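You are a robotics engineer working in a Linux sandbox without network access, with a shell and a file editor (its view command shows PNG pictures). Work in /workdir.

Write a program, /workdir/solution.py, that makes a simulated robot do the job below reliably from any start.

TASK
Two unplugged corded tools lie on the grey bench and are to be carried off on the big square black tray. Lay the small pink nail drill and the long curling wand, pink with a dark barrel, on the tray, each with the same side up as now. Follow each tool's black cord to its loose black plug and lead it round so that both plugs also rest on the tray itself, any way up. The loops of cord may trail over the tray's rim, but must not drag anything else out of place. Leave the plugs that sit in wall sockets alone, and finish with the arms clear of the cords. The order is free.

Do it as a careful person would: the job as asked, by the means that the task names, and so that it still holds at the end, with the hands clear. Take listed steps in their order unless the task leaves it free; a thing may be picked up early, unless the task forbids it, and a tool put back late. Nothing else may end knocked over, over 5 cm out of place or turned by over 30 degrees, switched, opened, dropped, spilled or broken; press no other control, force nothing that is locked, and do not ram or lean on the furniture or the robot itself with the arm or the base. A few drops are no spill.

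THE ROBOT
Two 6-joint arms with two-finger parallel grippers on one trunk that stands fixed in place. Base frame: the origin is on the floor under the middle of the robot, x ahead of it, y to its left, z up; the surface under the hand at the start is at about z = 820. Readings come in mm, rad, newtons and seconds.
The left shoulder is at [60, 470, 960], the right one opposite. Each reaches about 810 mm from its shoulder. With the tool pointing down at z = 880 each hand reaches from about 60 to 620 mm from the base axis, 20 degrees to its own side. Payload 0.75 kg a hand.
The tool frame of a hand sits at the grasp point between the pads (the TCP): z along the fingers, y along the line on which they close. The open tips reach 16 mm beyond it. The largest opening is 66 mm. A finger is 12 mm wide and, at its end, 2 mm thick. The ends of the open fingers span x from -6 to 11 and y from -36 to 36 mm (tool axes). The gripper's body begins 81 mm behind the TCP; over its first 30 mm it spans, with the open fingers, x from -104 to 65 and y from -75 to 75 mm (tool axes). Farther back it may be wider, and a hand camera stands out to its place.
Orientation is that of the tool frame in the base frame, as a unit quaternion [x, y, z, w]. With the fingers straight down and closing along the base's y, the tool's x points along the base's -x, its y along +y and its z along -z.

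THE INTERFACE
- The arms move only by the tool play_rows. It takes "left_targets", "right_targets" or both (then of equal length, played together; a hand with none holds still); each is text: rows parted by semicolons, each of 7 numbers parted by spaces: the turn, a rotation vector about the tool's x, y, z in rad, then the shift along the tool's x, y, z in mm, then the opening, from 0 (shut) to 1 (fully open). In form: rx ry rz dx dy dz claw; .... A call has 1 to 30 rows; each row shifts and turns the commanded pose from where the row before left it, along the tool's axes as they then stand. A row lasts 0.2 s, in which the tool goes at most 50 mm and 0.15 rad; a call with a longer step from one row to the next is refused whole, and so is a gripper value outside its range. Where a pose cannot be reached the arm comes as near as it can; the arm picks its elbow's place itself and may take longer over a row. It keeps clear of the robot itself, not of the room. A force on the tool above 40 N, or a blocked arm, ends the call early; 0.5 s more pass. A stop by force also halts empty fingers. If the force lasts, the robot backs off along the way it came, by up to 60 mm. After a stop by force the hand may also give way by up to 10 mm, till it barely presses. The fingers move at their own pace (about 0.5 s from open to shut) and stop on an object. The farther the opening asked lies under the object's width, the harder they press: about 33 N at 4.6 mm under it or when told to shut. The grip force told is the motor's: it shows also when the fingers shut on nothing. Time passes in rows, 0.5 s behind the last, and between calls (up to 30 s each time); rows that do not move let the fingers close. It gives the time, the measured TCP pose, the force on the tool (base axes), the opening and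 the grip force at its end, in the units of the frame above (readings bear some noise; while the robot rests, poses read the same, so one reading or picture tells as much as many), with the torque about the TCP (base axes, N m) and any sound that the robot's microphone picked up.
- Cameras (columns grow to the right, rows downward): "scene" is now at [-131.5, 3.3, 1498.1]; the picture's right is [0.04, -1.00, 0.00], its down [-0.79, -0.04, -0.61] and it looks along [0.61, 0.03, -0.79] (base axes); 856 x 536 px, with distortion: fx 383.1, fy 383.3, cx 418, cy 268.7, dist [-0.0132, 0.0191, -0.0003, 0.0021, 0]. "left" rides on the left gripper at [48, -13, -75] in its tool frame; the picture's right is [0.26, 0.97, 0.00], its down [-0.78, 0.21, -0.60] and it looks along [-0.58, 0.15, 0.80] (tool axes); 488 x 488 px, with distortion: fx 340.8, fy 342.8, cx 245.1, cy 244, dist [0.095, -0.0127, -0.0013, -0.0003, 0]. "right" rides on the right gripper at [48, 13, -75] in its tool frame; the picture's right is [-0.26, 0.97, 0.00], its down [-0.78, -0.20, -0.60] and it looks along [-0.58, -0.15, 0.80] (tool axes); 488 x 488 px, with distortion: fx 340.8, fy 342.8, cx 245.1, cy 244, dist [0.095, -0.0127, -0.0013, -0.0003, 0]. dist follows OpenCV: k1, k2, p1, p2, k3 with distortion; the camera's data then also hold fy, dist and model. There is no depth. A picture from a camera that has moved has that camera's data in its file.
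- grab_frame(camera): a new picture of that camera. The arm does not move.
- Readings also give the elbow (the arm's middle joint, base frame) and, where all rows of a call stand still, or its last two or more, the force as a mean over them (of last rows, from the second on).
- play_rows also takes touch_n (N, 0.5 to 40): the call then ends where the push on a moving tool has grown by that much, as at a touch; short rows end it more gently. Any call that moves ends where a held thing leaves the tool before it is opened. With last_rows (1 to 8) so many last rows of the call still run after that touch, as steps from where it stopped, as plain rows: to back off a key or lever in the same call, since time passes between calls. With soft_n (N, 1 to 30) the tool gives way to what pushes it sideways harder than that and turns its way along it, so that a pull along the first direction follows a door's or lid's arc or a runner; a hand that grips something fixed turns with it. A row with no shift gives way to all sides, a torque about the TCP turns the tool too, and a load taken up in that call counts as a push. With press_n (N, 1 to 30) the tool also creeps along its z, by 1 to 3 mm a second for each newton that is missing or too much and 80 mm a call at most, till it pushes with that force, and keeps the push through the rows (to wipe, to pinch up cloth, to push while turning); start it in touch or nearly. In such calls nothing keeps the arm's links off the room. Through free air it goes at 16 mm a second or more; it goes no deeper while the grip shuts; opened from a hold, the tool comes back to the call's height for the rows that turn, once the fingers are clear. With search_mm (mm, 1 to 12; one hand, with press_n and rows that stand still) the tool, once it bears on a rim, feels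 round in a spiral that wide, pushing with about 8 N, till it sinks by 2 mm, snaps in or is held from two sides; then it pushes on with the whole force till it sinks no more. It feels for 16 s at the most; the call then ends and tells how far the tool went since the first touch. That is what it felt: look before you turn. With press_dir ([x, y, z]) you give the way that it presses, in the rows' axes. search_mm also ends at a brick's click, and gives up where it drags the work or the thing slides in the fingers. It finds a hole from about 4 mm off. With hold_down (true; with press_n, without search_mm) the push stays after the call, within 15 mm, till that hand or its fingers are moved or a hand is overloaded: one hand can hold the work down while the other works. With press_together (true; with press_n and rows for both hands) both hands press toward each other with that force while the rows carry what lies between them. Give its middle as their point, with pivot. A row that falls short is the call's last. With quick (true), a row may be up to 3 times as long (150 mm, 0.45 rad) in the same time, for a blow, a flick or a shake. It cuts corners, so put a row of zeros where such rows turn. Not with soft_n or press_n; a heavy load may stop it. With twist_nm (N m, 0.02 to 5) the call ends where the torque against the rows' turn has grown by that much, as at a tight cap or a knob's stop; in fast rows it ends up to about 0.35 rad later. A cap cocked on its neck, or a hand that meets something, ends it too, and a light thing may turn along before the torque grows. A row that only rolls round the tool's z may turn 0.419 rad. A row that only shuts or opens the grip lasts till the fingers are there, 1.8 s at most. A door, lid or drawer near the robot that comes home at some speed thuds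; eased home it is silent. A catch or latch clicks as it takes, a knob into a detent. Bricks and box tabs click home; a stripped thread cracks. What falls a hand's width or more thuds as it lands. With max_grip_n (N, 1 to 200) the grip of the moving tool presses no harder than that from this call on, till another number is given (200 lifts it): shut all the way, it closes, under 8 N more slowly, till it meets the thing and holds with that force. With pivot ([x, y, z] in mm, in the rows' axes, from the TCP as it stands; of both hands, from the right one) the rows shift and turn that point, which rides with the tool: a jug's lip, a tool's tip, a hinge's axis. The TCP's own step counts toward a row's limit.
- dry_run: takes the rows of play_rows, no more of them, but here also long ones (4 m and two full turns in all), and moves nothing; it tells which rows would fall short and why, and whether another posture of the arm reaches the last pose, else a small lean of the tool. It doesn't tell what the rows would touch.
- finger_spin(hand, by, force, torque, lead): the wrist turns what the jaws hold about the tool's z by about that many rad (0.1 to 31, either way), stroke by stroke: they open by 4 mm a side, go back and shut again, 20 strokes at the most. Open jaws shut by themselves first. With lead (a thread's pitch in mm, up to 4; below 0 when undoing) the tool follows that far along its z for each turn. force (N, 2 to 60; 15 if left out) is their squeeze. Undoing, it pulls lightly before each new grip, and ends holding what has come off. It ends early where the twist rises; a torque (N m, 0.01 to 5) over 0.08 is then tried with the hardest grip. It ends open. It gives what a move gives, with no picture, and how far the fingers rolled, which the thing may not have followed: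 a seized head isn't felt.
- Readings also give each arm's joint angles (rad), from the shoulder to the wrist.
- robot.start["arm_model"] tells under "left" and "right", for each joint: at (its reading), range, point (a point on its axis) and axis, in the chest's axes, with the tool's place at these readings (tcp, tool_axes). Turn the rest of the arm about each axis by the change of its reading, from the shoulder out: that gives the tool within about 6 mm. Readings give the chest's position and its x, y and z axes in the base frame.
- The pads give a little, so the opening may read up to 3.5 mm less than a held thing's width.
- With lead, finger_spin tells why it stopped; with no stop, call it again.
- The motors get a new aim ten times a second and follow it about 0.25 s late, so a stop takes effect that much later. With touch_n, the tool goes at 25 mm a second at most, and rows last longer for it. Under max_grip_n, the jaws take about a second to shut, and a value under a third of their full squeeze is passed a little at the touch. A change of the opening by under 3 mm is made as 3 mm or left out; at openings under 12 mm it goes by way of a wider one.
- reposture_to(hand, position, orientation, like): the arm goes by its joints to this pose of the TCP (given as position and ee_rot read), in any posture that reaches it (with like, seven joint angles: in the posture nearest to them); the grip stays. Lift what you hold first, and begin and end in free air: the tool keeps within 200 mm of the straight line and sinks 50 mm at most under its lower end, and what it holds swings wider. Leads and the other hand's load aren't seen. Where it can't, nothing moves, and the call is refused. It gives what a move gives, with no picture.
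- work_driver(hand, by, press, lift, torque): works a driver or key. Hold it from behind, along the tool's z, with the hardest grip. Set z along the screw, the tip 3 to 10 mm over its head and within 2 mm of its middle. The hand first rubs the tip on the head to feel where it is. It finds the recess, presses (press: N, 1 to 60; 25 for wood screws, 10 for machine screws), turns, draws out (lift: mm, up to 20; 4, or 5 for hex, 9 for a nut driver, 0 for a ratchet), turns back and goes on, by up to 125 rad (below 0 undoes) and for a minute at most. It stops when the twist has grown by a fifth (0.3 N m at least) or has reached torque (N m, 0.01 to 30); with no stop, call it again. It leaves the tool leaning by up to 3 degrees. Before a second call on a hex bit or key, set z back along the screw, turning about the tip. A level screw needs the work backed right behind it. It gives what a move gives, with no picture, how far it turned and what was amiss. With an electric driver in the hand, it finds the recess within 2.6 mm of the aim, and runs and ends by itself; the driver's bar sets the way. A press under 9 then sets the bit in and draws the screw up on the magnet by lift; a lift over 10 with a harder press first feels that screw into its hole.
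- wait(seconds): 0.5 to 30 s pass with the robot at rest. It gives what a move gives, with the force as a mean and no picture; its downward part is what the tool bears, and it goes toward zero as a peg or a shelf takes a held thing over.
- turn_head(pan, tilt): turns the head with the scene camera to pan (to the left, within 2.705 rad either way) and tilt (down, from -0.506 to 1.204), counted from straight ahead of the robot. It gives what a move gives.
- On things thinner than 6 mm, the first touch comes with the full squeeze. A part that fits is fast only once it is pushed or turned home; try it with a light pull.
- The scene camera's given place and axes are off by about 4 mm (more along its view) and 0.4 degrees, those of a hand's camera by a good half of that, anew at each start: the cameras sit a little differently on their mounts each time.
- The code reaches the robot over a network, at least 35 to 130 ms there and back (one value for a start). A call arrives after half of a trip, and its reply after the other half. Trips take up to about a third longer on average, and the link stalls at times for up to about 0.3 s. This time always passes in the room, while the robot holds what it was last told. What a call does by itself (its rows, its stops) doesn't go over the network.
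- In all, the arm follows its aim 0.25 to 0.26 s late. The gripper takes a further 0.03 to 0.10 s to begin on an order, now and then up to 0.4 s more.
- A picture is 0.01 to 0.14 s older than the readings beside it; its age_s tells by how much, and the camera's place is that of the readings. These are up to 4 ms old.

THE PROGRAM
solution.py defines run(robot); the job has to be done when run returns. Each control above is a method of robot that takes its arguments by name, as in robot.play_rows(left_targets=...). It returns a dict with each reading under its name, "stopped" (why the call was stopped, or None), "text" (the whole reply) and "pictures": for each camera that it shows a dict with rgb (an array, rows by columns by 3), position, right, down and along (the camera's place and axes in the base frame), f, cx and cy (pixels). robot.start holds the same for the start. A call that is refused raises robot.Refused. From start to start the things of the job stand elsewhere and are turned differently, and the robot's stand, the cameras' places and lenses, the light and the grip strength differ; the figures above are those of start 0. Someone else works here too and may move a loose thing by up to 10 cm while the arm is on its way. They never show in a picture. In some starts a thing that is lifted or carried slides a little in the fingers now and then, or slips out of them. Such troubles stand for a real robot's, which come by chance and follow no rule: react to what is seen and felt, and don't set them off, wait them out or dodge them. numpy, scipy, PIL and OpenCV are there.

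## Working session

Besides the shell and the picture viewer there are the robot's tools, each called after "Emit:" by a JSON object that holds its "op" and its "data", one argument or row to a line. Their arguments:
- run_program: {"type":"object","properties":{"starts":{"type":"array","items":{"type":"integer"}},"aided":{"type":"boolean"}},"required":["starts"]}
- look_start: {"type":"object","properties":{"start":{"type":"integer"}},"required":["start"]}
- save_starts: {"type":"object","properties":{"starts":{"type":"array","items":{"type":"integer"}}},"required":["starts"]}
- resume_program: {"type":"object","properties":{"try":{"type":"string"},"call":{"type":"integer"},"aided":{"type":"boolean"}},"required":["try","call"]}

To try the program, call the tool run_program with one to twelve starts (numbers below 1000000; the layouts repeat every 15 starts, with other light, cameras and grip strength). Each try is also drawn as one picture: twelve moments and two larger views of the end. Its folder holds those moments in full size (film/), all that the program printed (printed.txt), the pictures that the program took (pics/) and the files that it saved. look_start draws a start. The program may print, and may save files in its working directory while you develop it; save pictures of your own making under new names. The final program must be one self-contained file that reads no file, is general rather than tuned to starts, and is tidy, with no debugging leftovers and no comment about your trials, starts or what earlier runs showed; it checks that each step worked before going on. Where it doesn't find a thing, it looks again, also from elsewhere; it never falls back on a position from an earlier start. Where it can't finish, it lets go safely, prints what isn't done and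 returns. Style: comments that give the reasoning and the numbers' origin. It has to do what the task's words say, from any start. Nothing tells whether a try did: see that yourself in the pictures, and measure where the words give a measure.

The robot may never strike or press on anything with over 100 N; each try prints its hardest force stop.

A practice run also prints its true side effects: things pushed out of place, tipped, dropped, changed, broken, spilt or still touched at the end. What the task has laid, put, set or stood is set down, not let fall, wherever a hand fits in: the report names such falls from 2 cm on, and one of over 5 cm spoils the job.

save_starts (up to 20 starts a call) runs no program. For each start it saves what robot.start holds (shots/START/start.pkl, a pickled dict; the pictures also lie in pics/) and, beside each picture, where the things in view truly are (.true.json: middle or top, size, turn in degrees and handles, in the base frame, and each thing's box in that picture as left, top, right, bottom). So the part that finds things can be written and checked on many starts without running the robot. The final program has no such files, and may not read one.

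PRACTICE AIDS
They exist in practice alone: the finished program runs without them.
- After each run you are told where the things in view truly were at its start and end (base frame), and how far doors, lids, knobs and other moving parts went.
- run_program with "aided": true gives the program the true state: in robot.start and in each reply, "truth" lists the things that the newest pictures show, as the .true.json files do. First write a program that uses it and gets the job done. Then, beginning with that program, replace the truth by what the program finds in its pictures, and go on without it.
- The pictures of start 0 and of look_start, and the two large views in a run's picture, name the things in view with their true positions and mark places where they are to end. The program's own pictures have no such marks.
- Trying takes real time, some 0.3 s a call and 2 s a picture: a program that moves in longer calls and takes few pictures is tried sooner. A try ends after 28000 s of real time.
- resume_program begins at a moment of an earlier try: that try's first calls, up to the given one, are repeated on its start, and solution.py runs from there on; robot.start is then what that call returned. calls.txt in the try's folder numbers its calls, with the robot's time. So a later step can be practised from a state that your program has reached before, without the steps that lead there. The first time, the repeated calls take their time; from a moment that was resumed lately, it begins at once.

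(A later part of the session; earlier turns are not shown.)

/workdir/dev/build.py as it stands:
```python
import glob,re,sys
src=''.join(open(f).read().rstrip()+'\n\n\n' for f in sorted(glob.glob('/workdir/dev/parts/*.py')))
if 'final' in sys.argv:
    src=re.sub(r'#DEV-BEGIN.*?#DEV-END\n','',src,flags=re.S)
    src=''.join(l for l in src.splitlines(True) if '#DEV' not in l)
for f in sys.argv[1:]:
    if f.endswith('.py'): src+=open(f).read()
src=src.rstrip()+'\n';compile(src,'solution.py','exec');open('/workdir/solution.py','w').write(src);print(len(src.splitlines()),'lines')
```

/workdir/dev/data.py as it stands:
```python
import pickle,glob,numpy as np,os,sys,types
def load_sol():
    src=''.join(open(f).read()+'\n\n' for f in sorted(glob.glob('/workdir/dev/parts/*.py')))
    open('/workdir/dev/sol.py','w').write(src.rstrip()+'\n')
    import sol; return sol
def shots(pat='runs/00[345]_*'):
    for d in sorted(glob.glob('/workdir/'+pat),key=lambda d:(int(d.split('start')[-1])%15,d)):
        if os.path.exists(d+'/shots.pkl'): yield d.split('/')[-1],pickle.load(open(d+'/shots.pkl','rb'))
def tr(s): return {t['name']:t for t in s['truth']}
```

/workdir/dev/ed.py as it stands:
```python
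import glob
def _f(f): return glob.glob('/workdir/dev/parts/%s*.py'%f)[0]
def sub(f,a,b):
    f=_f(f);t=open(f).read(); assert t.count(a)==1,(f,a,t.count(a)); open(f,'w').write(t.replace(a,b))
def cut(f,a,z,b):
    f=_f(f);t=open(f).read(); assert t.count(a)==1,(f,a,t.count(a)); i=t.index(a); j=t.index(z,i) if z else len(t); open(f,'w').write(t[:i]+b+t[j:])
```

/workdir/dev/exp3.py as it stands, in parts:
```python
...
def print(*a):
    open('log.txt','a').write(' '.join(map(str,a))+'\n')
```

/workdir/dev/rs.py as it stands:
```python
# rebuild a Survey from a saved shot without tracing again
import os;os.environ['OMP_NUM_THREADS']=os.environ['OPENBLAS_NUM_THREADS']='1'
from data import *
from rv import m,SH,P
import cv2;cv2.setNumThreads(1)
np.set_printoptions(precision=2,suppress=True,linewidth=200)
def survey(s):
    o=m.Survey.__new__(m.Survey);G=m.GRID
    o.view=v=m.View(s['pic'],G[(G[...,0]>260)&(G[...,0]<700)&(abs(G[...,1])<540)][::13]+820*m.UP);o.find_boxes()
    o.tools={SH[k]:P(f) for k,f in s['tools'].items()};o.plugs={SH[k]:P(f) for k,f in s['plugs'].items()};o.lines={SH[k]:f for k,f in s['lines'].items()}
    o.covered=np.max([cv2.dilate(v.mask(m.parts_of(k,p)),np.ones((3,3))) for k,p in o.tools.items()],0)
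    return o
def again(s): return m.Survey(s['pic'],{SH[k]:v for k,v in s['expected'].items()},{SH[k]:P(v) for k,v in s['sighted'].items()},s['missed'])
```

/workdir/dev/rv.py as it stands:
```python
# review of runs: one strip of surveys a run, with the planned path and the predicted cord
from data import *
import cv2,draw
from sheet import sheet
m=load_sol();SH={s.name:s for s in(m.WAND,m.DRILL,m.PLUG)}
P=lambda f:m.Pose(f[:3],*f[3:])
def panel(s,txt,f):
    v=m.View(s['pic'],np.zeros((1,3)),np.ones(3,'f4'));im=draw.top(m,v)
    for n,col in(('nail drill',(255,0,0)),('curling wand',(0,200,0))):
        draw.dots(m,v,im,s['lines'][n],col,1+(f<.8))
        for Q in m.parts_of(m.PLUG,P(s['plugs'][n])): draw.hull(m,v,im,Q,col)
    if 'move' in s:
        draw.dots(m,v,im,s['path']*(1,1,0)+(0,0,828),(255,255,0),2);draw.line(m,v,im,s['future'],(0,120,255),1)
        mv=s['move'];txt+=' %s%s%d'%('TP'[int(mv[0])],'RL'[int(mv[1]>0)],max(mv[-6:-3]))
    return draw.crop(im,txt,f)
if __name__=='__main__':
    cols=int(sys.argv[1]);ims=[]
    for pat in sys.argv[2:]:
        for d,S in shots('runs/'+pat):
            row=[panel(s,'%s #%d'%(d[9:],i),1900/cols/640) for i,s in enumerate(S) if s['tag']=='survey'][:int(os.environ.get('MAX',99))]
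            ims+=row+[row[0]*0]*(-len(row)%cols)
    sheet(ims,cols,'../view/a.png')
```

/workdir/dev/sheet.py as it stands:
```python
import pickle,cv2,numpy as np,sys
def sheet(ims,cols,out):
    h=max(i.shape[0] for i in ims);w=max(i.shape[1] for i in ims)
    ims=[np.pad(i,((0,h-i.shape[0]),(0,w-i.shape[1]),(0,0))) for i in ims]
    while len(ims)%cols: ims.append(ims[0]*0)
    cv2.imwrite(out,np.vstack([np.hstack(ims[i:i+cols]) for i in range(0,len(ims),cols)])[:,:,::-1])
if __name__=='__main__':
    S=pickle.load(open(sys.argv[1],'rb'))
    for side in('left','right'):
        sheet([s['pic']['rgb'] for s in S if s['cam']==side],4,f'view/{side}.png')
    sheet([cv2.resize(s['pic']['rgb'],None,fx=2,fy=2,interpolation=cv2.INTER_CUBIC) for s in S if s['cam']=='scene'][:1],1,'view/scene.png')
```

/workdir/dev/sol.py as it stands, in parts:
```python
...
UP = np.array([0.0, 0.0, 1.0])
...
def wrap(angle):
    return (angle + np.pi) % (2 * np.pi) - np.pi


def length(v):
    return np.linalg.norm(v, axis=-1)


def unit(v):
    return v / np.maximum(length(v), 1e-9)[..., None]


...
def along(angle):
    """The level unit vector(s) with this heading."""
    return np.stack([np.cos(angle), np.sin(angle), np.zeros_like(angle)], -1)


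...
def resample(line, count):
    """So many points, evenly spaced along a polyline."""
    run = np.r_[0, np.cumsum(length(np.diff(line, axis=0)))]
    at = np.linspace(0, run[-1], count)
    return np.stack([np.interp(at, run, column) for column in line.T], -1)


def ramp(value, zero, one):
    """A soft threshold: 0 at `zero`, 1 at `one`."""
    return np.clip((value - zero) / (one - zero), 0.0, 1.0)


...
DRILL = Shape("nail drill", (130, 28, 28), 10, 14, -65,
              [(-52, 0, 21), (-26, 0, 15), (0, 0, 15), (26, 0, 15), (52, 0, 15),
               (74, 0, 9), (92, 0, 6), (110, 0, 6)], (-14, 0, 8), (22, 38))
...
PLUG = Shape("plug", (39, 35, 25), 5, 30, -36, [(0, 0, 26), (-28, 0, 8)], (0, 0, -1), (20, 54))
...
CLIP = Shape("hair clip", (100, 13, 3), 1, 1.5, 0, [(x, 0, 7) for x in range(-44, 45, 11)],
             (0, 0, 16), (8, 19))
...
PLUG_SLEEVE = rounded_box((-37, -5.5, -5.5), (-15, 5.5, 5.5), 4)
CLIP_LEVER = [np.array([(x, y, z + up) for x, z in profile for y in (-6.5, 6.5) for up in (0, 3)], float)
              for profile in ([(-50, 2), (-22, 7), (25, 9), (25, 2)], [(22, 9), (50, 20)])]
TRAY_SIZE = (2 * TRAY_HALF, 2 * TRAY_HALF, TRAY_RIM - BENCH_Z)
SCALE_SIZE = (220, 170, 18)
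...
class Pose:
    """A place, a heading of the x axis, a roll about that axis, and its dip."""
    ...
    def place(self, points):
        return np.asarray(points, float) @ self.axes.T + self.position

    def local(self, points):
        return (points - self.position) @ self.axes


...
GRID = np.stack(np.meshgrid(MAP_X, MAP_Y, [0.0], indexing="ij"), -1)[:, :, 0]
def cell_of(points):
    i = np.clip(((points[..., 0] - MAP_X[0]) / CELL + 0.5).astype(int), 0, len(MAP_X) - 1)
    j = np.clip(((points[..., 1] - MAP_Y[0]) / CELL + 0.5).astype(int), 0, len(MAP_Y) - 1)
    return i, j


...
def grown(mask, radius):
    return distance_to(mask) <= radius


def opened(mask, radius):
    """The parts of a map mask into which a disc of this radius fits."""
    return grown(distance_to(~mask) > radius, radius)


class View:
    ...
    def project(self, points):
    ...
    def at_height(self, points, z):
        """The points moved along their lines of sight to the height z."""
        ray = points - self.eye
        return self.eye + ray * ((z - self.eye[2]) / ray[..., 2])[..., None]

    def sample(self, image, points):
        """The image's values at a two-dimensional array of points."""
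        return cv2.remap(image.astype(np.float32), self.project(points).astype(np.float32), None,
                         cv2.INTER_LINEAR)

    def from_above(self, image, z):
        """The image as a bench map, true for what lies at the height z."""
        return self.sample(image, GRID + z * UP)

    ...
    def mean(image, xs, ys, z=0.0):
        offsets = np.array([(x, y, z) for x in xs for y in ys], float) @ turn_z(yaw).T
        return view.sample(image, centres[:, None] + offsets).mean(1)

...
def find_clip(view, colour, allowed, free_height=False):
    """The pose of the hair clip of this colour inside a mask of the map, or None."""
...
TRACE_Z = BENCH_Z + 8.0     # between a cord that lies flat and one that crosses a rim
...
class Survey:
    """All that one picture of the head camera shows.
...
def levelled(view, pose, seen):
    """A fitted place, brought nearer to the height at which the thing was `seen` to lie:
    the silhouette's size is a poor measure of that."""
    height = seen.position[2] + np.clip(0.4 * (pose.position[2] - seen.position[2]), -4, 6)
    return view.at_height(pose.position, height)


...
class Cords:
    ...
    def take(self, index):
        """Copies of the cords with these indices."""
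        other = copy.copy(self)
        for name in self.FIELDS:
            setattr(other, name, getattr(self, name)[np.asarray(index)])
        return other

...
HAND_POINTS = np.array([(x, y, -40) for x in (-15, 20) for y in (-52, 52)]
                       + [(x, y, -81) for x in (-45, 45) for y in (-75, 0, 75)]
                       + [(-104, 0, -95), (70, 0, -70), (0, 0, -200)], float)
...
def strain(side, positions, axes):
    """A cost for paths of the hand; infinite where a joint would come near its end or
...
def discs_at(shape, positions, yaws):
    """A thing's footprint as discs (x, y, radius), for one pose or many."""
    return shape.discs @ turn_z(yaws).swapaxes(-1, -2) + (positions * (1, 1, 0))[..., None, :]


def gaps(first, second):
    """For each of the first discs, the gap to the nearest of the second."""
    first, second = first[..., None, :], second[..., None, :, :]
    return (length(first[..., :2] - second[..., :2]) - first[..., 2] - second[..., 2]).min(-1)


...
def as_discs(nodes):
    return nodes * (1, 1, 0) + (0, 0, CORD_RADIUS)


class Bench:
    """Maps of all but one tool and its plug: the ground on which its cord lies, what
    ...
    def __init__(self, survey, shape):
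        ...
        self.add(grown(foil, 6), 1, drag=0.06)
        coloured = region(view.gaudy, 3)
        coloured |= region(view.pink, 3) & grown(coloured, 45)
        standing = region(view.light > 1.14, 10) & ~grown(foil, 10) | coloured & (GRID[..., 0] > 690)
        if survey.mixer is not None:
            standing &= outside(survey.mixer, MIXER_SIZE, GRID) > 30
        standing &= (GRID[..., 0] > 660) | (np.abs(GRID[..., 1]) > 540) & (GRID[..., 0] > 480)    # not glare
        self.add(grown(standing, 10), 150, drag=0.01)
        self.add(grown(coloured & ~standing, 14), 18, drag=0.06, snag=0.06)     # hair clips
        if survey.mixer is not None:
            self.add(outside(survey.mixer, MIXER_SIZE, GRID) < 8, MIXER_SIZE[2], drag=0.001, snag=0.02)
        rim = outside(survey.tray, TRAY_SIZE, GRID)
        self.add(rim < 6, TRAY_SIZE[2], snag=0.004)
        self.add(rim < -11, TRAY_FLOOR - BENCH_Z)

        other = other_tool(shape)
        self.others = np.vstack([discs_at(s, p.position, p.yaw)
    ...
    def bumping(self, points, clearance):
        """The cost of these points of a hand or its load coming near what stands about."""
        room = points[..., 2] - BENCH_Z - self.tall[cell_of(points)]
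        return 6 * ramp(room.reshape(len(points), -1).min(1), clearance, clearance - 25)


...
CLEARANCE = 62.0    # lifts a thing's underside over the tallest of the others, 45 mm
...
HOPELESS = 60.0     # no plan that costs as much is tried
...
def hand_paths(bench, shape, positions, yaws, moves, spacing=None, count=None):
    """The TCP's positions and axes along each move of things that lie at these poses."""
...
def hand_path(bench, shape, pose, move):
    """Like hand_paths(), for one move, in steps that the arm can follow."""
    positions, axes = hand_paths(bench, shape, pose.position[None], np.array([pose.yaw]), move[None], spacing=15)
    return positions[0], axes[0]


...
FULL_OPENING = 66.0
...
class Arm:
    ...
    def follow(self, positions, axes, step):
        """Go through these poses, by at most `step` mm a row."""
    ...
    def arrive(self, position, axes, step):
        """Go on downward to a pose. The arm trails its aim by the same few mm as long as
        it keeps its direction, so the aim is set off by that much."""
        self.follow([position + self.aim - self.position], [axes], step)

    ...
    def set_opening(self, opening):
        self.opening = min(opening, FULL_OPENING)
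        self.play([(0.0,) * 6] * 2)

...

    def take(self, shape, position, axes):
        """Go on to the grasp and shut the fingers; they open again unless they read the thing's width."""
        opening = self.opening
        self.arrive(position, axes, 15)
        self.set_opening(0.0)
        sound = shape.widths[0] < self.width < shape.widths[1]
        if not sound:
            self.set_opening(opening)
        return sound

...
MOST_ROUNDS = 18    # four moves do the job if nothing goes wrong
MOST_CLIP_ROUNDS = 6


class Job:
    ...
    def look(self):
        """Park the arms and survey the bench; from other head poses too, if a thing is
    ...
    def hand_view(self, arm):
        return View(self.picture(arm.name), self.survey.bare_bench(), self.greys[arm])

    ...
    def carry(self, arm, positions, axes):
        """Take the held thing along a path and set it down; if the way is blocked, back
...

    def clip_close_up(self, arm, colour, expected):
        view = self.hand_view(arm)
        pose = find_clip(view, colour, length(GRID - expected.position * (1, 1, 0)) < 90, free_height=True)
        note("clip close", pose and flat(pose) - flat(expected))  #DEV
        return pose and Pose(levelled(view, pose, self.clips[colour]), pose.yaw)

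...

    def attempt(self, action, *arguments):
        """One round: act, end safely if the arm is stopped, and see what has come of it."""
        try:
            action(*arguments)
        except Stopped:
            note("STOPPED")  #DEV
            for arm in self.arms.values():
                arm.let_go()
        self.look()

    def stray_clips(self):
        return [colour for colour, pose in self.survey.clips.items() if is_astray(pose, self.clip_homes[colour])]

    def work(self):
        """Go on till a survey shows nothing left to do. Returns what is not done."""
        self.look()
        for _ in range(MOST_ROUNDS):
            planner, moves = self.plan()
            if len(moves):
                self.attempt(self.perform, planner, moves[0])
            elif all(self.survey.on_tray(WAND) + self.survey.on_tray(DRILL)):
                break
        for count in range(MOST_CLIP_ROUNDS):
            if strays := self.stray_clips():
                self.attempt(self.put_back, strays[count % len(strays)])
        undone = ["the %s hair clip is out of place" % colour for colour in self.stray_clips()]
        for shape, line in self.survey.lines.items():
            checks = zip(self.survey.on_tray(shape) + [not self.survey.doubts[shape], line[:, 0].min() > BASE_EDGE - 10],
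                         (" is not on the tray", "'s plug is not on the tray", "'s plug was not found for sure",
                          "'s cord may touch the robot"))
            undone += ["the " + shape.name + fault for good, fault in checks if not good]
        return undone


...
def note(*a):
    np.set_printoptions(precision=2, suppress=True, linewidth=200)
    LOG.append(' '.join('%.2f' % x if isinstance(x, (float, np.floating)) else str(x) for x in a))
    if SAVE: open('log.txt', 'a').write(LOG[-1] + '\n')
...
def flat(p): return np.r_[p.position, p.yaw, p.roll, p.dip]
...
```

View /workdir/view/a.png

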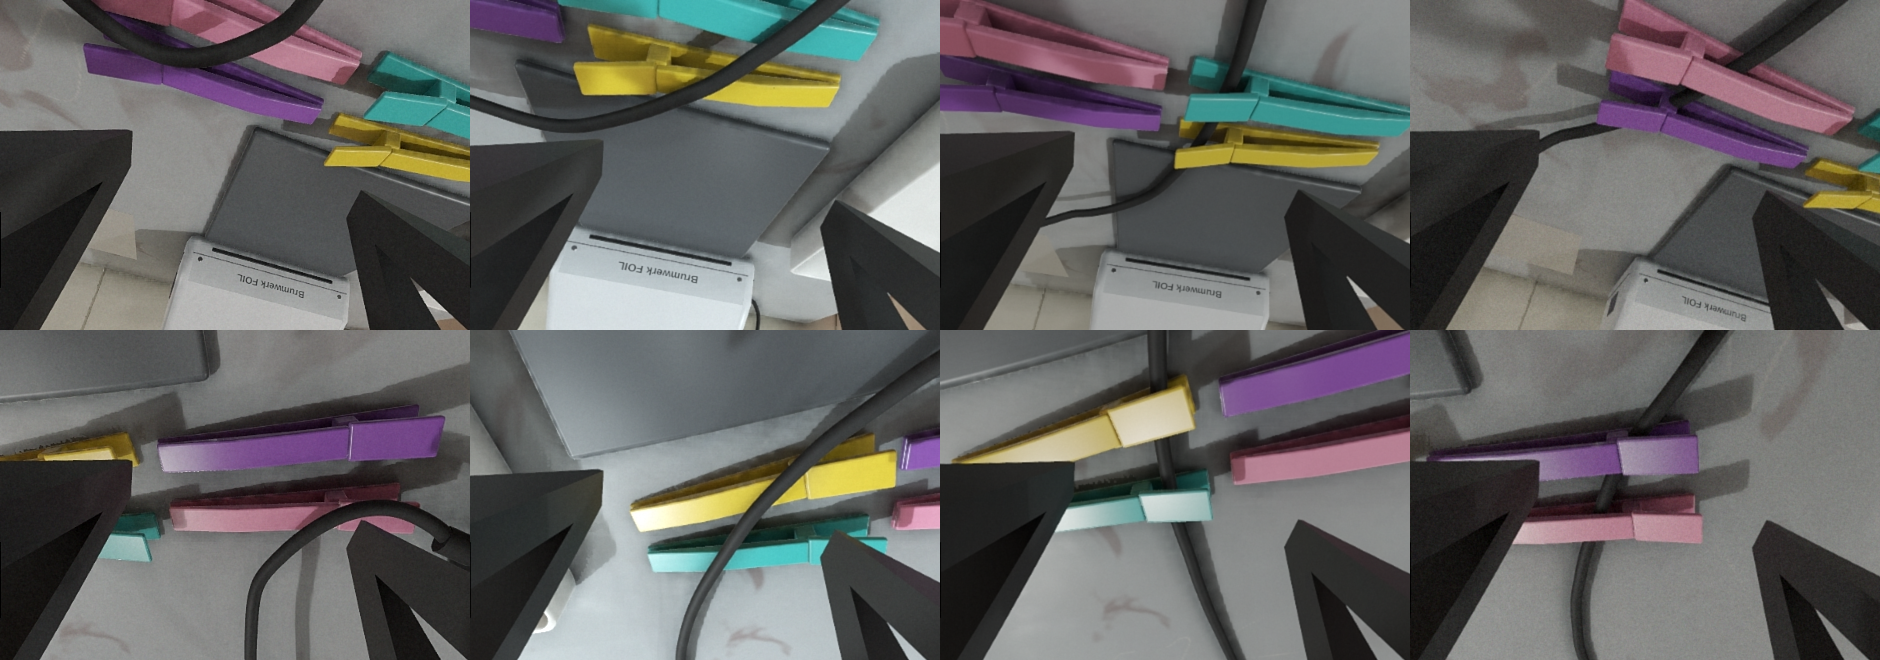

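```bash
cd /workdir/dev; cat > t30.py <<'E'
from rs import *
from multiprocessing import Pool
from sheet import sheet
J=[(d,s) for f in sorted(glob.glob('/tmp/clip*.pkl')) for d,i,o,s in pickle.load(open(f,'rb')) if i==0 and int(d[9:])%15 in(0,4,5,8,11,13)]
J+=[(d,S[0]) for d,S in shots('runs/016_start128')]
def job(a):
    d,s=a;o=m.Survey(s['pic']);v=o.view;L=v.at_height(m.resample(o.lines[m.DRILL],900),826.5);out=d
    im=cv2.resize(s['pic']['rgb'],None,fx=4,fy=4,interpolation=cv2.INTER_CUBIC)
    for c,p in o.clips.items():
        q=p.local(L);k=np.argmin(abs(q[:,1])+(abs(q[:,0])-50).clip(0))
        xs=np.arange(-42,45,2.);ridge=p.place(np.c_[xs,0*xs,np.interp(xs,(-50,-22,22,50),(5,10,12,23))])
        for u in v.project(ridge[::6]): cv2.circle(im,tuple((u*4+1.5).round().astype(int).tolist()),1,(255,255,255))
        a=v.sample(np.hypot(v.red,v.blue),ridge[None])[0];b=v.sample(v.light,ridge[None])[0]
        if abs(q[k,0])<55 and abs(q[k,1])<8: out+=' | %s x%d y%d %.2f %.2f'%(c,*q[k,:2],a.min()/np.median(a),b.min()/np.median(b))
    u,w=(v.project(np.mean([p.position for p in o.clips.values()],0))*4).astype(int)
    return out+' %d'%len(o.clips),im[w-90:w+70,u-190:u+190]
R=Pool(2).map(job,J);print('\n'.join(r[0] for r in R));sheet([r[1] for r in R],5,'../view/a.png')
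E
python t30.py
```

```text
003_start0 | pink x-26 y0 0.48 0.33 | purple x6 y-3 0.87 0.91 4
004_start0 | pink x-26 y0 0.48 0.33 | purple x7 y-3 0.86 0.90 4
008_start0 | pink x-31 y0 0.43 0.36 | purple x30 y-2 0.85 0.90 4
009_start15 | pink x-24 y0 0.53 0.41 | purple x36 y-4 0.93 0.95 4
004_start4 | teal x3 y0 0.84 0.89 | yellow x17 y0 0.74 0.75 4
005_start19 | teal x4 y0 0.87 0.95 | yellow x12 y0 0.71 0.56 4
008_start4 | teal x4 y0 0.83 0.86 | yellow x17 y0 0.79 0.75 4
012_start49 | teal x1 y0 0.82 0.90 | yellow x14 y0 0.69 0.59 4
005_start5 | pink x-49 y-7 0.86 0.94 | teal x49 y-3 0.84 0.91 4
008_start5 | teal x39 y0 0.85 0.88 4
016_start110 | teal x34 y-5 0.83 0.91 4
004_start8 | teal x-28 y0 0.31 0.39 | yellow x-11 y0 0.27 0.28 4
010_start38 | teal x-32 y0 0.31 0.29 | yellow x-12 y0 0.27 0.15 4
012_start53 | teal x-33 y0 0.32 0.20 | yellow x-14 y0 0.33 0.22 4
005_start11 | teal x35 y0 0.87 0.92 | yellow x39 y0 0.73 0.92 4
009_start26 | teal x32 y0 0.88 0.92 | yellow x40 y0 0.70 0.91 4
005_start13 | pink x11 y0 0.84 0.88 | purple x33 y0 0.76 0.86 4
009_start28 | pink x10 y0 0.95 0.90 | purple x31 y0 0.85 0.93 4
016_start128 | teal x-28 y0 0.37 0.39 | yellow x-12 y0 0.48 0.46 4
```

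View /workdir/view/a.png

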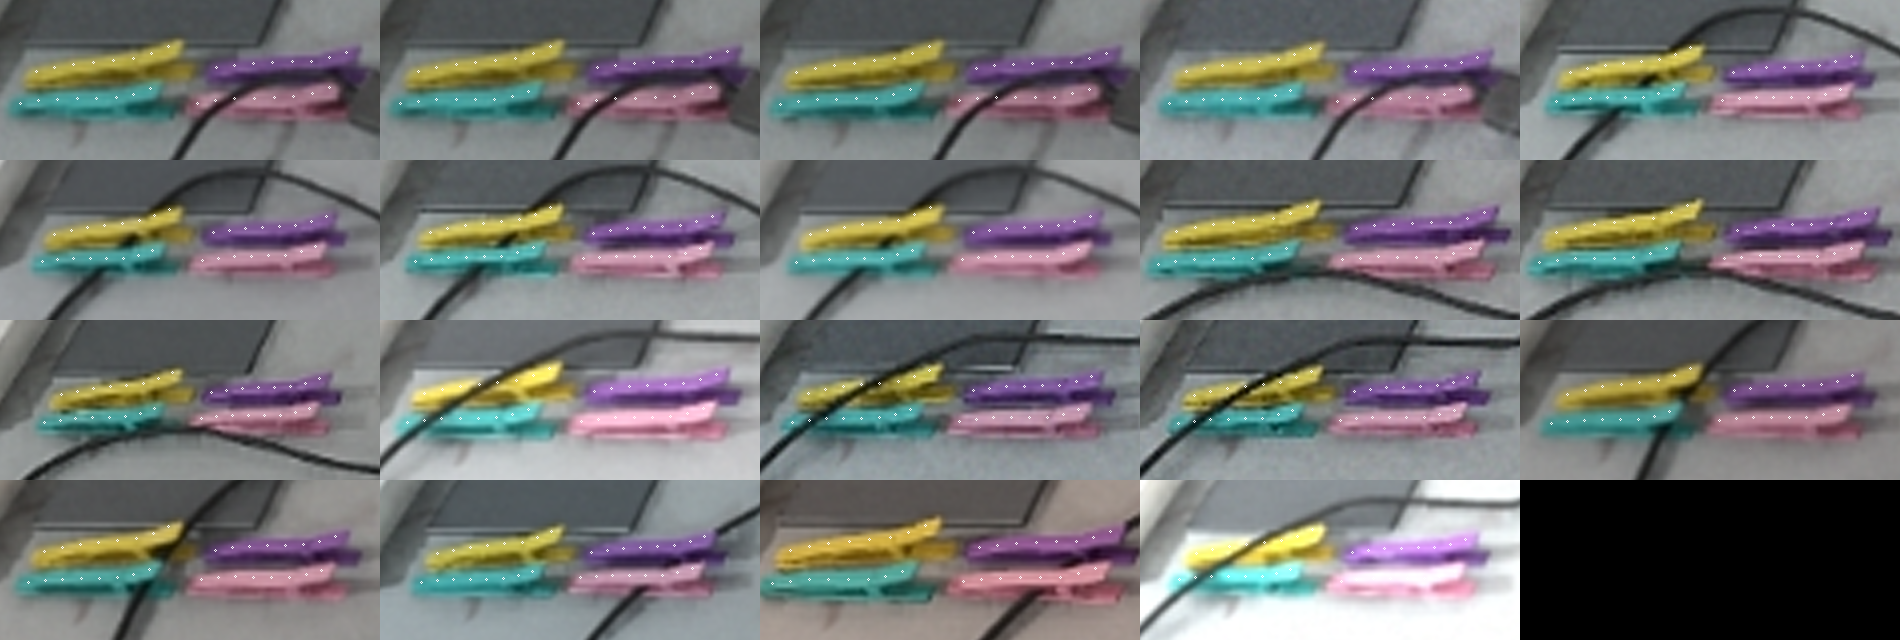

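```bash
cd /workdir/dev; python - <<'E'
from ed import *
open('parts/77_clips.py','w').write('''# ---------------------------------------------------------------- the hair clips
# A clip that a cord runs through would be carried off. It is slid off that cord first,
# and put back at the end, like any clip that a cord has pushed.

def is_astray(pose, home):
    """The task allows 50 mm and 30 degrees; the head camera may be off by a fifth of that."""
    return length(pose.position - home.position) > 40 or abs(wrap(pose.yaw - home.yaw)) > np.radians(24)


def threading(survey, clip):
    """Where along a clip a cord runs through it, and that cord's direction; or None."""
    view, xs = survey.view, np.arange(-42.0, 45.0, 2.0)
    ridge = clip.place(np.c_[xs, 0 * xs, np.interp(xs, *CLIP_RIDGE.T)])
    colour = view.sample(np.hypot(view.red, view.blue), np.array([ridge, ridge + 2 * UP])).max(0)
    if colour.min() < 0.65 * np.median(colour):     # a cord that lies on top halves the colour
        return None
    for line in survey.lines.values():
        points = resample(line, 300)
        (x, y, _), ways = clip.local(points).T, unit(ndimage.gaussian_filter1d(points, 4, axis=0, order=1))
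        for k in np.flatnonzero((y[:-1] * y[1:] <= 0) & (np.abs(x[1:]) < CLIP.size[0] / 2)):
            if abs(ways[k] @ clip.axes[:, 1]) > 0.55:
                return x[k], ways[k]
    return None


class ClipPlanner:
    """Picks the best of many random ways of moving one clip."""

    COUNT = 2000

    def __init__(self, survey, clips, colour, rng):
        self.bench, self.clip, self.rng = Bench(survey, DRILL), clips[colour], rng
        things = [(CLIP, pose) for pose in clips.values() if pose is not self.clip]
        things += list(survey.tools.items()) + [(PLUG, pose) for pose in survey.plugs.values()]
        self.things = np.vstack([discs_at(shape, pose.position, pose.yaw) for shape, pose in things])
        self.cords = as_discs(np.vstack([resample(line, 80) for line in survey.lines.values()]))

    def crowding(self, discs):
        return (ramp(gaps(discs, self.things).min(1), 20, -10) + ramp(gaps(discs, self.cords).min(1), 20, -10))

    def best_move(self, holds, goals, yaw, cost):
        """Of these places along the clip for the fingers and these goals, the index of the
        best and a move for it; the move is None if the arm can do none."""
        clip, moves = self.clip, np.zeros((self.COUNT, 17))
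        m = moves.T
        m[SIDE], m[FLIP] = np.sign(clip.position[1]), self.rng.choice(2, self.COUNT)
        m[[GOAL_X, GOAL_Y]] = (goals + np.outer(holds, along(yaw)))[:, :2].T
        m[GOAL_YAW], m[LIFT:DESCENT + 1] = yaw, CLEARANCE
        positions, axes = hand_paths(self.bench, CLIP, clip.position + np.outer(holds, along(clip.yaw)),
                                     np.full(self.COUNT, clip.yaw), moves, count=8)
        cost = (cost + 3 * self.crowding(discs_at(CLIP, goals, m[GOAL_YAW])) + ((holds - 10) / 50) ** 2
                + strain(moves[:, SIDE, None], positions, axes)
                + self.bench.bumping(positions[:, :, None] + HAND_POINTS @ axes.swapaxes(-1, -2), 10))
        for k in (0, -1):
            cost += 3 * self.crowding(as_discs(positions[:, k, None] + [[-15], [15]] * axes[:, k, None, :, 1]))
        best = cost.argmin()
        return best, moves[best] if cost[best] < HOPELESS else None

    def way_home(self, home):
        """(hold, move) that carries the clip back to about where it lay."""
        holds = self.rng.uniform(-28, CLIP_HINGE, self.COUNT)
        shifts = self.rng.uniform(-15, 15, (self.COUNT, 3)) * (1, 1, 0)
        best, move = self.best_move(holds, home.position + shifts, home.yaw, (length(shifts) / 25) ** 2)
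        return holds[best], move

    def way_off(self, place, direction):
        """(hold, move, two shifts) that slide the clip along the cord into a free lane, and
        then lengthways off it. Jaws that hold the cord have to be opened at the handle."""
        rng, clip, in_jaws = self.rng, self.clip, place < CLIP_HINGE
        lanes = np.outer(rng.uniform(-110, 110, self.COUNT), direction)
        pulls = np.outer(place + rng.uniform(75, 100, self.COUNT) * (1 if in_jaws else -1), clip.axes[:, 0])
        cost = 0.01 * (length(lanes) + length(pulls))
        for shifts in np.r_[np.linspace(0 * lanes, lanes, 6)[1:], np.linspace(lanes, lanes + pulls, 4)[1:]]:
            discs = discs_at(CLIP, clip.position + shifts, clip.yaw)
            under = self.bench.height[cell_of(discs)]
            cost += (2 * ramp(gaps(discs, self.things).min(1), 20, -10) ** 2
                     + 3 * ((under > 0) & (under != CLIP_HEIGHT)).mean(1))
        holds = np.full(self.COUNT, CLIP_HINGE + 12) if in_jaws else rng.uniform(-28, place - 24, self.COUNT)
        best, move = self.best_move(holds, clip.position + lanes + pulls, clip.yaw, cost)
        return holds[best], move, np.array([lanes[best], lanes[best] + pulls[best]])
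''')
cut('10','CLIP_LEVER =','TRAY_SIZE =','''CLIP_HINGE, CLIP_HEIGHT = 22.0, 18.0
CLIP_RIDGE = np.array([(-50, 5), (-22, 10), (CLIP_HINGE, 12), (50, 23)])   # x and z along its top
CLIP_LEVER = [np.array([(x, y, z - down) for x, z in profile for y in (-6.5, 6.5) for down in (0, 3)])
              for profile in ([*CLIP_RIDGE[:3], (CLIP_HINGE + 4, 3)], CLIP_RIDGE[2:])]
''')
sub('70',"14), 18, drag=0.06, snag=0.06)     # hair clips","14), CLIP_HEIGHT, drag=0.06, snag=0.06)")
cut('90','    def clip_close_up','    def attempt','''    def approach_clip(self, planner, colour, hold, move):
        """Bring the hand over a clip, with two looks. Returns the move's path, or None."""
        arm, pose = self.arms[move[SIDE]], planner.clip

        def path():
            return hand_path(planner.bench, CLIP, Pose(pose.place((hold, 0, 0)), pose.yaw), move)

        for approach in (arm.hover, arm.draw_near):
            approach(*[poses[0] for poses in path()])
            view = self.hand_view(arm)
            fit = find_clip(view, colour, length((GRID - pose.position)[..., :2]) < 90, free_height=True)
            note("clip close", fit and flat(fit) - flat(pose))  #DEV
            if fit is None or is_astray(fit, planner.clip):
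                return None
            pose = Pose(levelled(view, fit, planner.clip), fit.yaw)
        # The arm's own error is the same at the goal.
        move[[GOAL_X, GOAL_Y]] += (pose.position - planner.clip.position)[:2]
        move[GOAL_YAW] += wrap(pose.yaw - planner.clip.yaw)
        return path()

    def unthread(self, colour):
        planner = ClipPlanner(self.survey, self.clips, colour, self.rng)
        hold, move, shifts = planner.way_off(*threading(self.survey, planner.clip))
        note("UNTHREAD", colour, threading(self.survey, planner.clip), hold, shifts.round().tolist())  #DEV
        if move is None or not (path := self.approach_clip(planner, colour, hold, move)):
            return
        arm, position, axes = self.arms[move[SIDE]], path[0][0], path[1][0]
        if hold > CLIP_HINGE:   # with the fingertips on it, 8 mm over the bench, the handle is right down
            arm.set_opening(5.0)
            arm.arrive(position + 7 * UP, axes, 6)
        elif not arm.take(CLIP, position, axes, CLIP_OPENING):
            return
        arm.follow(arm.aim + shifts, [axes] * 2, 7)
        if hold < CLIP_HINGE:
            arm.set_opening(CLIP_OPENING)

    def put_back(self, colour):
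        planner = ClipPlanner(self.survey, self.clips, colour, self.rng)
        hold, move = planner.way_home(self.clip_homes[colour])
        note("PUT BACK", colour, hold, move)  #DEV
        if move is not None and (path := self.approach_clip(planner, colour, hold, move)):
            arm = self.arms[move[SIDE]]
            if arm.take(CLIP, path[0][0], path[1][0], CLIP_OPENING):
                self.carry(arm, *path)

    def threaded_clips(self):
        """The nearest first, as it opens the way for those behind it."""
        clips = self.survey.clips
        return sorted((colour for colour in clips if threading(self.survey, clips[colour])),
                      key=lambda colour: clips[colour].position[0])

    def stray_clips(self):
        return [colour for colour, pose in self.survey.clips.items() if is_astray(pose, self.clip_homes[colour])]

    def see_to_clips(self, pending, action):
        """Act on each clip that is listed, and once more if it still is."""
        tried = []
        while colours := [colour for colour in pending() if tried.count(colour) < 2]:
            tried.append(colours[0])
            self.attempt(action, colours[0])

''')
cut('90','''        self.look()

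    def stray_clips''','    def work','''        self.look()

''')
cut('90','        for count in range(MOST_CLIP_ROUNDS)','        undone = ["the %s hair','''        self.see_to_clips(lambda: [c for c in self.threaded_clips() if c in self.stray_clips()], self.unthread)
        self.see_to_clips(self.stray_clips, self.put_back)
''')
sub('90','MOST_CLIP_ROUNDS = 6\n','CLIP_OPENING = 28.0  # narrow enough for the fingers to fit between two clips\n')
sub('90','''        self.look()
        for _ in range(MOST_ROUNDS):''','''        self.look()
        self.see_to_clips(self.threaded_clips, self.unthread)
        for _ in range(MOST_ROUNDS):''')
sub('80','''    def take(self, shape, position, axes):''','''    def take(self, shape, position, axes, opening=FULL_OPENING):''')
sub('80','''        opening = self.opening
        self.arrive(position, axes, 15)''','''        if opening != self.opening:
            self.set_opening(opening)
        self.arrive(position, axes, 15)''')
E
cat > t31.py <<'E'
from rs import *
import time
from multiprocessing import Pool
J=[(d,s) for f in sorted(glob.glob('/tmp/clip*.pkl')) for d,i,o,s in pickle.load(open(f,'rb')) if i==0 and int(d[9:])%15 in(0,4,5,8,11,13)]
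def job(a):
    d,s=a;o=m.Survey(s['pic']);out=d
    for c,p in o.clips.items():
        t=m.threading(o,p)
        if t:
            t0=time.time();h,mv,sh=m.ClipPlanner(o,o.clips,c,np.random.default_rng(0)).way_off(*t);out+=' | %s %d h%d f%d %s %.0fs'%(c,t[0],h,mv[2],sh[:,:2].round().tolist(),time.time()-t0)
            o.clips[c]=m.Pose(p.position+sh[1],p.yaw)
    return out
print('\n'.join(Pool(2).map(job,J)))
E
python t31.py; python build.py
```

```text
003_start0
004_start0
008_start0
009_start15
004_start4 | teal 5 h34 f1 [[-37.0, 12.0], [-39.0, -70.0]] 1s | yellow 19 h34 f0 [[77.0, -26.0], [88.0, -122.0]] 1s
005_start19 | teal 5 h34 f0 [[-37.0, 12.0], [-41.0, -73.0]] 1s | yellow 13 h34 f0 [[79.0, -10.0], [92.0, -100.0]] 1s
008_start4 | teal 5 h34 f1 [[-44.0, 15.0], [-45.0, -68.0]] 1s | yellow 19 h34 f1 [[79.0, -26.0], [90.0, -121.0]] 1s
012_start49 | teal 2 h34 f0 [[-96.0, 21.0], [-97.0, -60.0]] 1s | yellow 15 h34 f0 [[81.0, -28.0], [94.0, -117.0]] 1s
005_start5
008_start5
016_start110
004_start8
010_start38
012_start53
005_start11 | teal 36 h6 f1 [[-30.0, 4.0], [-29.0, 44.0]] 1s | yellow 40 h10 f0 [[31.0, -6.0], [26.0, 33.0]] 1s
009_start26 | teal 33 h3 f1 [[-30.0, 4.0], [-29.0, 48.0]] 1s | yellow 42 h1 f1 [[36.0, -9.0], [32.0, 26.0]] 1s
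005_start13 | pink 11 h34 f1 [[1.0, -0.0], [-3.0, -102.0]] 1s | purple 33 h-11 f0 [[54.0, -41.0], [52.0, 14.0]] 1s
009_start28 | pink 10 h34 f0 [[2.0, -1.0], [-1.0, -109.0]] 1s | purple 32 h-10 f1 [[41.0, -34.0], [41.0, 22.0]] 1s
2121 lines
```

```bash
cd /workdir/dev; python - <<'E'
from ed import *
sub('77','''"""Where along a clip a cord runs through it, and that cord's direction; or None."""''','''"""Where along a clip a cord runs through it, and that cord's points from there; or None."""''')
sub('77','return x[k], ways[k]','return x[k], points - points[k]')
cut('77','    def way_off','        holds = np.full','''    def way_off(self, place, cord):
        """(hold, move, two shifts) that slide the clip along the cord into a free lane, and
        then lengthways off it. Jaws that hold the cord have to be opened at the handle;
        they go far enough to let the next clip pass."""
        rng, clip, in_jaws = self.rng, self.clip, place < CLIP_HINGE
        lanes = rng.choice(cord[length(cord) < 120], self.COUNT)
        pulls = np.outer(place + rng.uniform(*(100, 125) if in_jaws else (-76, -66), self.COUNT), clip.axes[:, 0])
        cost = 0.03 * length(lanes)
        for shifts in np.r_[np.linspace(0 * lanes, lanes, 6)[1:], np.linspace(lanes, lanes + pulls, 5)[1:]]:
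            discs = discs_at(CLIP, clip.position + shifts, clip.yaw)
            under = self.bench.height[cell_of(discs)]
            cost += (3 * ramp(gaps(discs, self.things).min(1), 20 if in_jaws else 10, -10) ** 2
                     + 5 * ((under > 0) & (under != CLIP_HEIGHT)).any(1))
''')
E
python t31.py | grep '|'; python build.py
```

```text
004_start4 | teal 5 h34 f0 [[-36.0, 12.0], [-40.0, -102.0]] 1s | yellow 19 h34 f1 [[51.0, -58.0], [67.0, -198.0]] 1s
005_start19 | teal 5 h34 f0 [[-23.0, 8.0], [-28.0, -117.0]] 1s | yellow 13 h34 f0 [[53.0, -53.0], [73.0, -191.0]] 1s
008_start4 | teal 5 h34 f0 [[-36.0, 12.0], [-37.0, -101.0]] 1s | yellow 19 h34 f0 [[51.0, -56.0], [67.0, -199.0]] 1s
012_start49 | teal 2 h34 f0 [[-20.0, 4.0], [-22.0, -101.0]] 1s | yellow 15 h34 f0 [[54.0, -52.0], [75.0, -190.0]] 1s
005_start11 | teal 36 h4 f0 [[-17.0, 2.0], [-16.0, 41.0]] 1s | yellow 40 h11 f0 [[0.0, 0.0], [-4.0, 34.0]] 1s
009_start26 | teal 33 h1 f0 [[-17.0, 2.0], [-17.0, 44.0]] 1s | yellow 42 h-2 f0 [[0.0, 0.0], [-4.0, 33.0]] 1s
005_start13 | pink 11 h34 f0 [[0.0, 0.0], [-6.0, -137.0]] 1s | purple 33 h-11 f1 [[42.0, -26.0], [40.0, 16.0]] 1s
009_start28 | pink 10 h34 f0 [[0.0, 0.0], [-4.0, -136.0]] 1s | purple 32 h-12 f1 [[42.0, -28.0], [42.0, 15.0]] 1s
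2122 lines
```

```bash
cd /workdir/dev; python - <<'E'
from ed import *
cut('77','''        for shifts in np.r_[np.linspace(0 * lanes''','        holds = np.full','''        view, height = self.bench.survey.view, self.bench.height
        blocked = opened(view.from_above(view.light, TRACE_Z) < 0.65, 16) | (height > 0) & (height != CLIP_HEIGHT)
        for shifts in np.r_[np.linspace(0 * lanes, lanes, 6)[1:], np.linspace(lanes, lanes + pulls, 5)[1:]]:
            discs = discs_at(CLIP, clip.position + shifts, clip.yaw)
            cost += (4 * ramp(gaps(discs, self.things).min(1), 24 if in_jaws else 8, -10) ** 2
                     + 12 * blocked[cell_of(discs)].mean(1))
''')
E
python t31.py | grep '|'; python build.py
```

```text
004_start4 | teal 5 h34 f0 [[-36.0, 12.0], [-40.0, -102.0]] 1s | yellow 19 h34 f1 [[-113.0, 36.0], [-99.0, -82.0]] 1s
005_start19 | teal 5 h34 f0 [[-28.0, 9.0], [-33.0, -117.0]] 1s | yellow 13 h34 f1 [[-115.0, 28.0], [-98.0, -85.0]] 1s
008_start4 | teal 5 h34 f0 [[-36.0, 12.0], [-37.0, -101.0]] 1s | yellow 19 h34 f1 [[-110.0, 36.0], [-96.0, -87.0]] 1s
012_start49 | teal 2 h34 f0 [[-118.0, 13.0], [-120.0, -110.0]] 1s | yellow 15 h34 f0 [[-108.0, 29.0], [-90.0, -94.0]] 1s
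005_start11 | teal 36 h4 f0 [[-17.0, 2.0], [-16.0, 41.0]] 1s | yellow 40 h11 f0 [[0.0, 0.0], [-4.0, 34.0]] 1s
009_start26 | teal 33 h1 f0 [[-17.0, 2.0], [-17.0, 44.0]] 1s | yellow 42 h-2 f0 [[0.0, 0.0], [-4.0, 33.0]] 1s
005_start13 | pink 11 h34 f0 [[-98.0, 33.0], [-104.0, -98.0]] 1s | purple 33 h-10 f0 [[26.0, -13.0], [25.0, 28.0]] 1s
009_start28 | pink 10 h34 f0 [[-80.0, 30.0], [-84.0, -100.0]] 1s | purple 32 h-13 f0 [[22.0, -16.0], [21.0, 26.0]] 1s
2123 lines
```

```bash
cd /workdir/dev; python - <<'E'
from ed import *
cut('77','''        cost = 0.03 * length(lanes)''','        holds = np.full','''        view, height = self.bench.survey.view, self.bench.height
        blocked = grown(opened(view.from_above(view.light, TRACE_Z) < 0.65, 14), 8)     # dark, and no cord
        blocked |= (height > 0) & (height != CLIP_HEIGHT)
        cost = 0.0
        for start, leg in ((0.0, lanes), (lanes, pulls)):
            for share in np.linspace(0.1, 1, 6):
                discs = discs_at(CLIP, clip.position + start + share * leg, clip.yaw)
                tight = ramp(gaps(discs, self.things).min(1), 24 if in_jaws else 8, -10)
                cost += length(leg) * (0.004 + 0.3 * tight ** 2 + 0.4 * blocked[cell_of(discs)].any(1))
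''')
E
python t31.py | grep '|'; python build.py
```

```text
2125 linesmultiprocessing.pool.RemoteTraceback: 
"""
Traceback (most recent call last):
  File "/workdir/dev/t31.py", line 10, in job
    t0=time.time();h,mv,sh=m.ClipPlanner(o,o.clips,c,np.random.default_rng(0)).way_off(*t);out+=' | %s %d h%d f%d %s %.0fs'%(c,t[0],h,mv[2],sh[:,:2].round().tolist(),time.time()-t0)
                                                                                                                                      ~~^^^
TypeError: 'NoneType' object is not subscriptable
"""

The above exception was the direct cause of the following exception:

Traceback (most recent call last):
  File "/workdir/dev/t31.py", line 13, in <module>
    print('\n'.join(Pool(2).map(job,J)))
                    ~~~~~~~~~~~^^^^^^^
TypeError: 'NoneType' object is not subscriptable
```

```bash
cd /workdir/dev; python - <<'E'
from ed import *
sub('77','(0.004 + 0.3 * tight ** 2 + 0.4 * blocked[cell_of(discs)].any(1))','(0.004 + 0.1 * tight ** 2 + 0.05 * blocked[cell_of(discs)].any(1))')
sub('77','''        blocked = grown(opened(view.from_above(view.light, TRACE_Z) < 0.65, 14), 8)     # dark, and no cord
''','''        dark = view.from_above((view.light < 0.65) * (1 - view.gaudy), TRACE_Z) > 0.5
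        blocked = grown(opened(dark, 14), 6)    # wider than a cord
''')
sub('77','if cost[best] < HOPELESS else','if np.isfinite(cost[best]) else')
E
python t31.py | grep '|'; python build.py
```

```text
004_start4 | teal 5 h34 f0 [[-36.0, 12.0], [-39.0, -95.0]] 1s | yellow 19 h34 f1 [[-113.0, 36.0], [-99.0, -82.0]] 1s
005_start19 | teal 5 h34 f0 [[-28.0, 9.0], [-32.0, -96.0]] 1s | yellow 13 h34 f1 [[-115.0, 28.0], [-98.0, -85.0]] 1s
008_start4 | teal 5 h34 f0 [[-36.0, 12.0], [-37.0, -95.0]] 1s | yellow 19 h34 f1 [[-113.0, 36.0], [-100.0, -82.0]] 1s
012_start49 | teal 2 h34 f1 [[-34.0, 8.0], [-35.0, -102.0]] 1s | yellow 15 h34 f1 [[-114.0, 29.0], [-97.0, -85.0]] 1s
005_start11 | teal 36 h4 f0 [[-17.0, 2.0], [-16.0, 41.0]] 1s | yellow 40 h11 f0 [[0.0, 0.0], [-4.0, 34.0]] 1s
009_start26 | teal 33 h1 f0 [[-17.0, 2.0], [-17.0, 43.0]] 1s | yellow 42 h-2 f0 [[0.0, 0.0], [-4.0, 33.0]] 1s
005_start13 | pink 11 h34 f1 [[-5.0, 3.0], [-10.0, -109.0]] 1s | purple 33 h3 f1 [[-11.0, 10.0], [-12.0, 43.0]] 1s
009_start28 | pink 10 h34 f1 [[-5.0, 3.0], [-8.0, -109.0]] 1s | purple 32 h4 f0 [[-13.0, 12.0], [-14.0, 46.0]] 1s
2126 lines
```

```bash
cd /workdir/dev; python - <<'E'
from ed import *
sub('77','''                tight = ramp(gaps(discs, self.things).min(1), 24 if in_jaws else 8, -10)
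''','''                gap = gaps(discs, self.things).min(1)
                # A cord under the handle may come out by itself, which is not worth a push at other things.
                tight = ramp(gap, 24, -10) if in_jaws else np.where(gap > -2, ramp(gap, 8, -10), np.inf)
''')
sub('77','cost += length(leg) * (0.004','cost += (length(leg) + 1) * (0.004')
E
python t31.py | grep '|' | tail -4; python build.py
```

```text
005_start11 | teal 36 h4 f0 [[-17.0, 2.0], [-16.0, 41.0]] 1s | yellow 40 h11 f0 [[0.0, 0.0], [-4.0, 34.0]] 1s
009_start26 | teal 33 h1 f0 [[-17.0, 2.0], [-17.0, 43.0]] 1s | yellow 42 h-2 f0 [[0.0, 0.0], [-4.0, 33.0]] 1s
005_start13 | pink 11 h34 f1 [[-5.0, 3.0], [-10.0, -109.0]] 1s | purple 33 h3 f1 [[-11.0, 10.0], [-12.0, 43.0]] 1s
009_start28 | pink 10 h34 f1 [[-5.0, 3.0], [-8.0, -109.0]] 1s | purple 32 h4 f0 [[-13.0, 12.0], [-14.0, 46.0]] 1s
2128 lines
```

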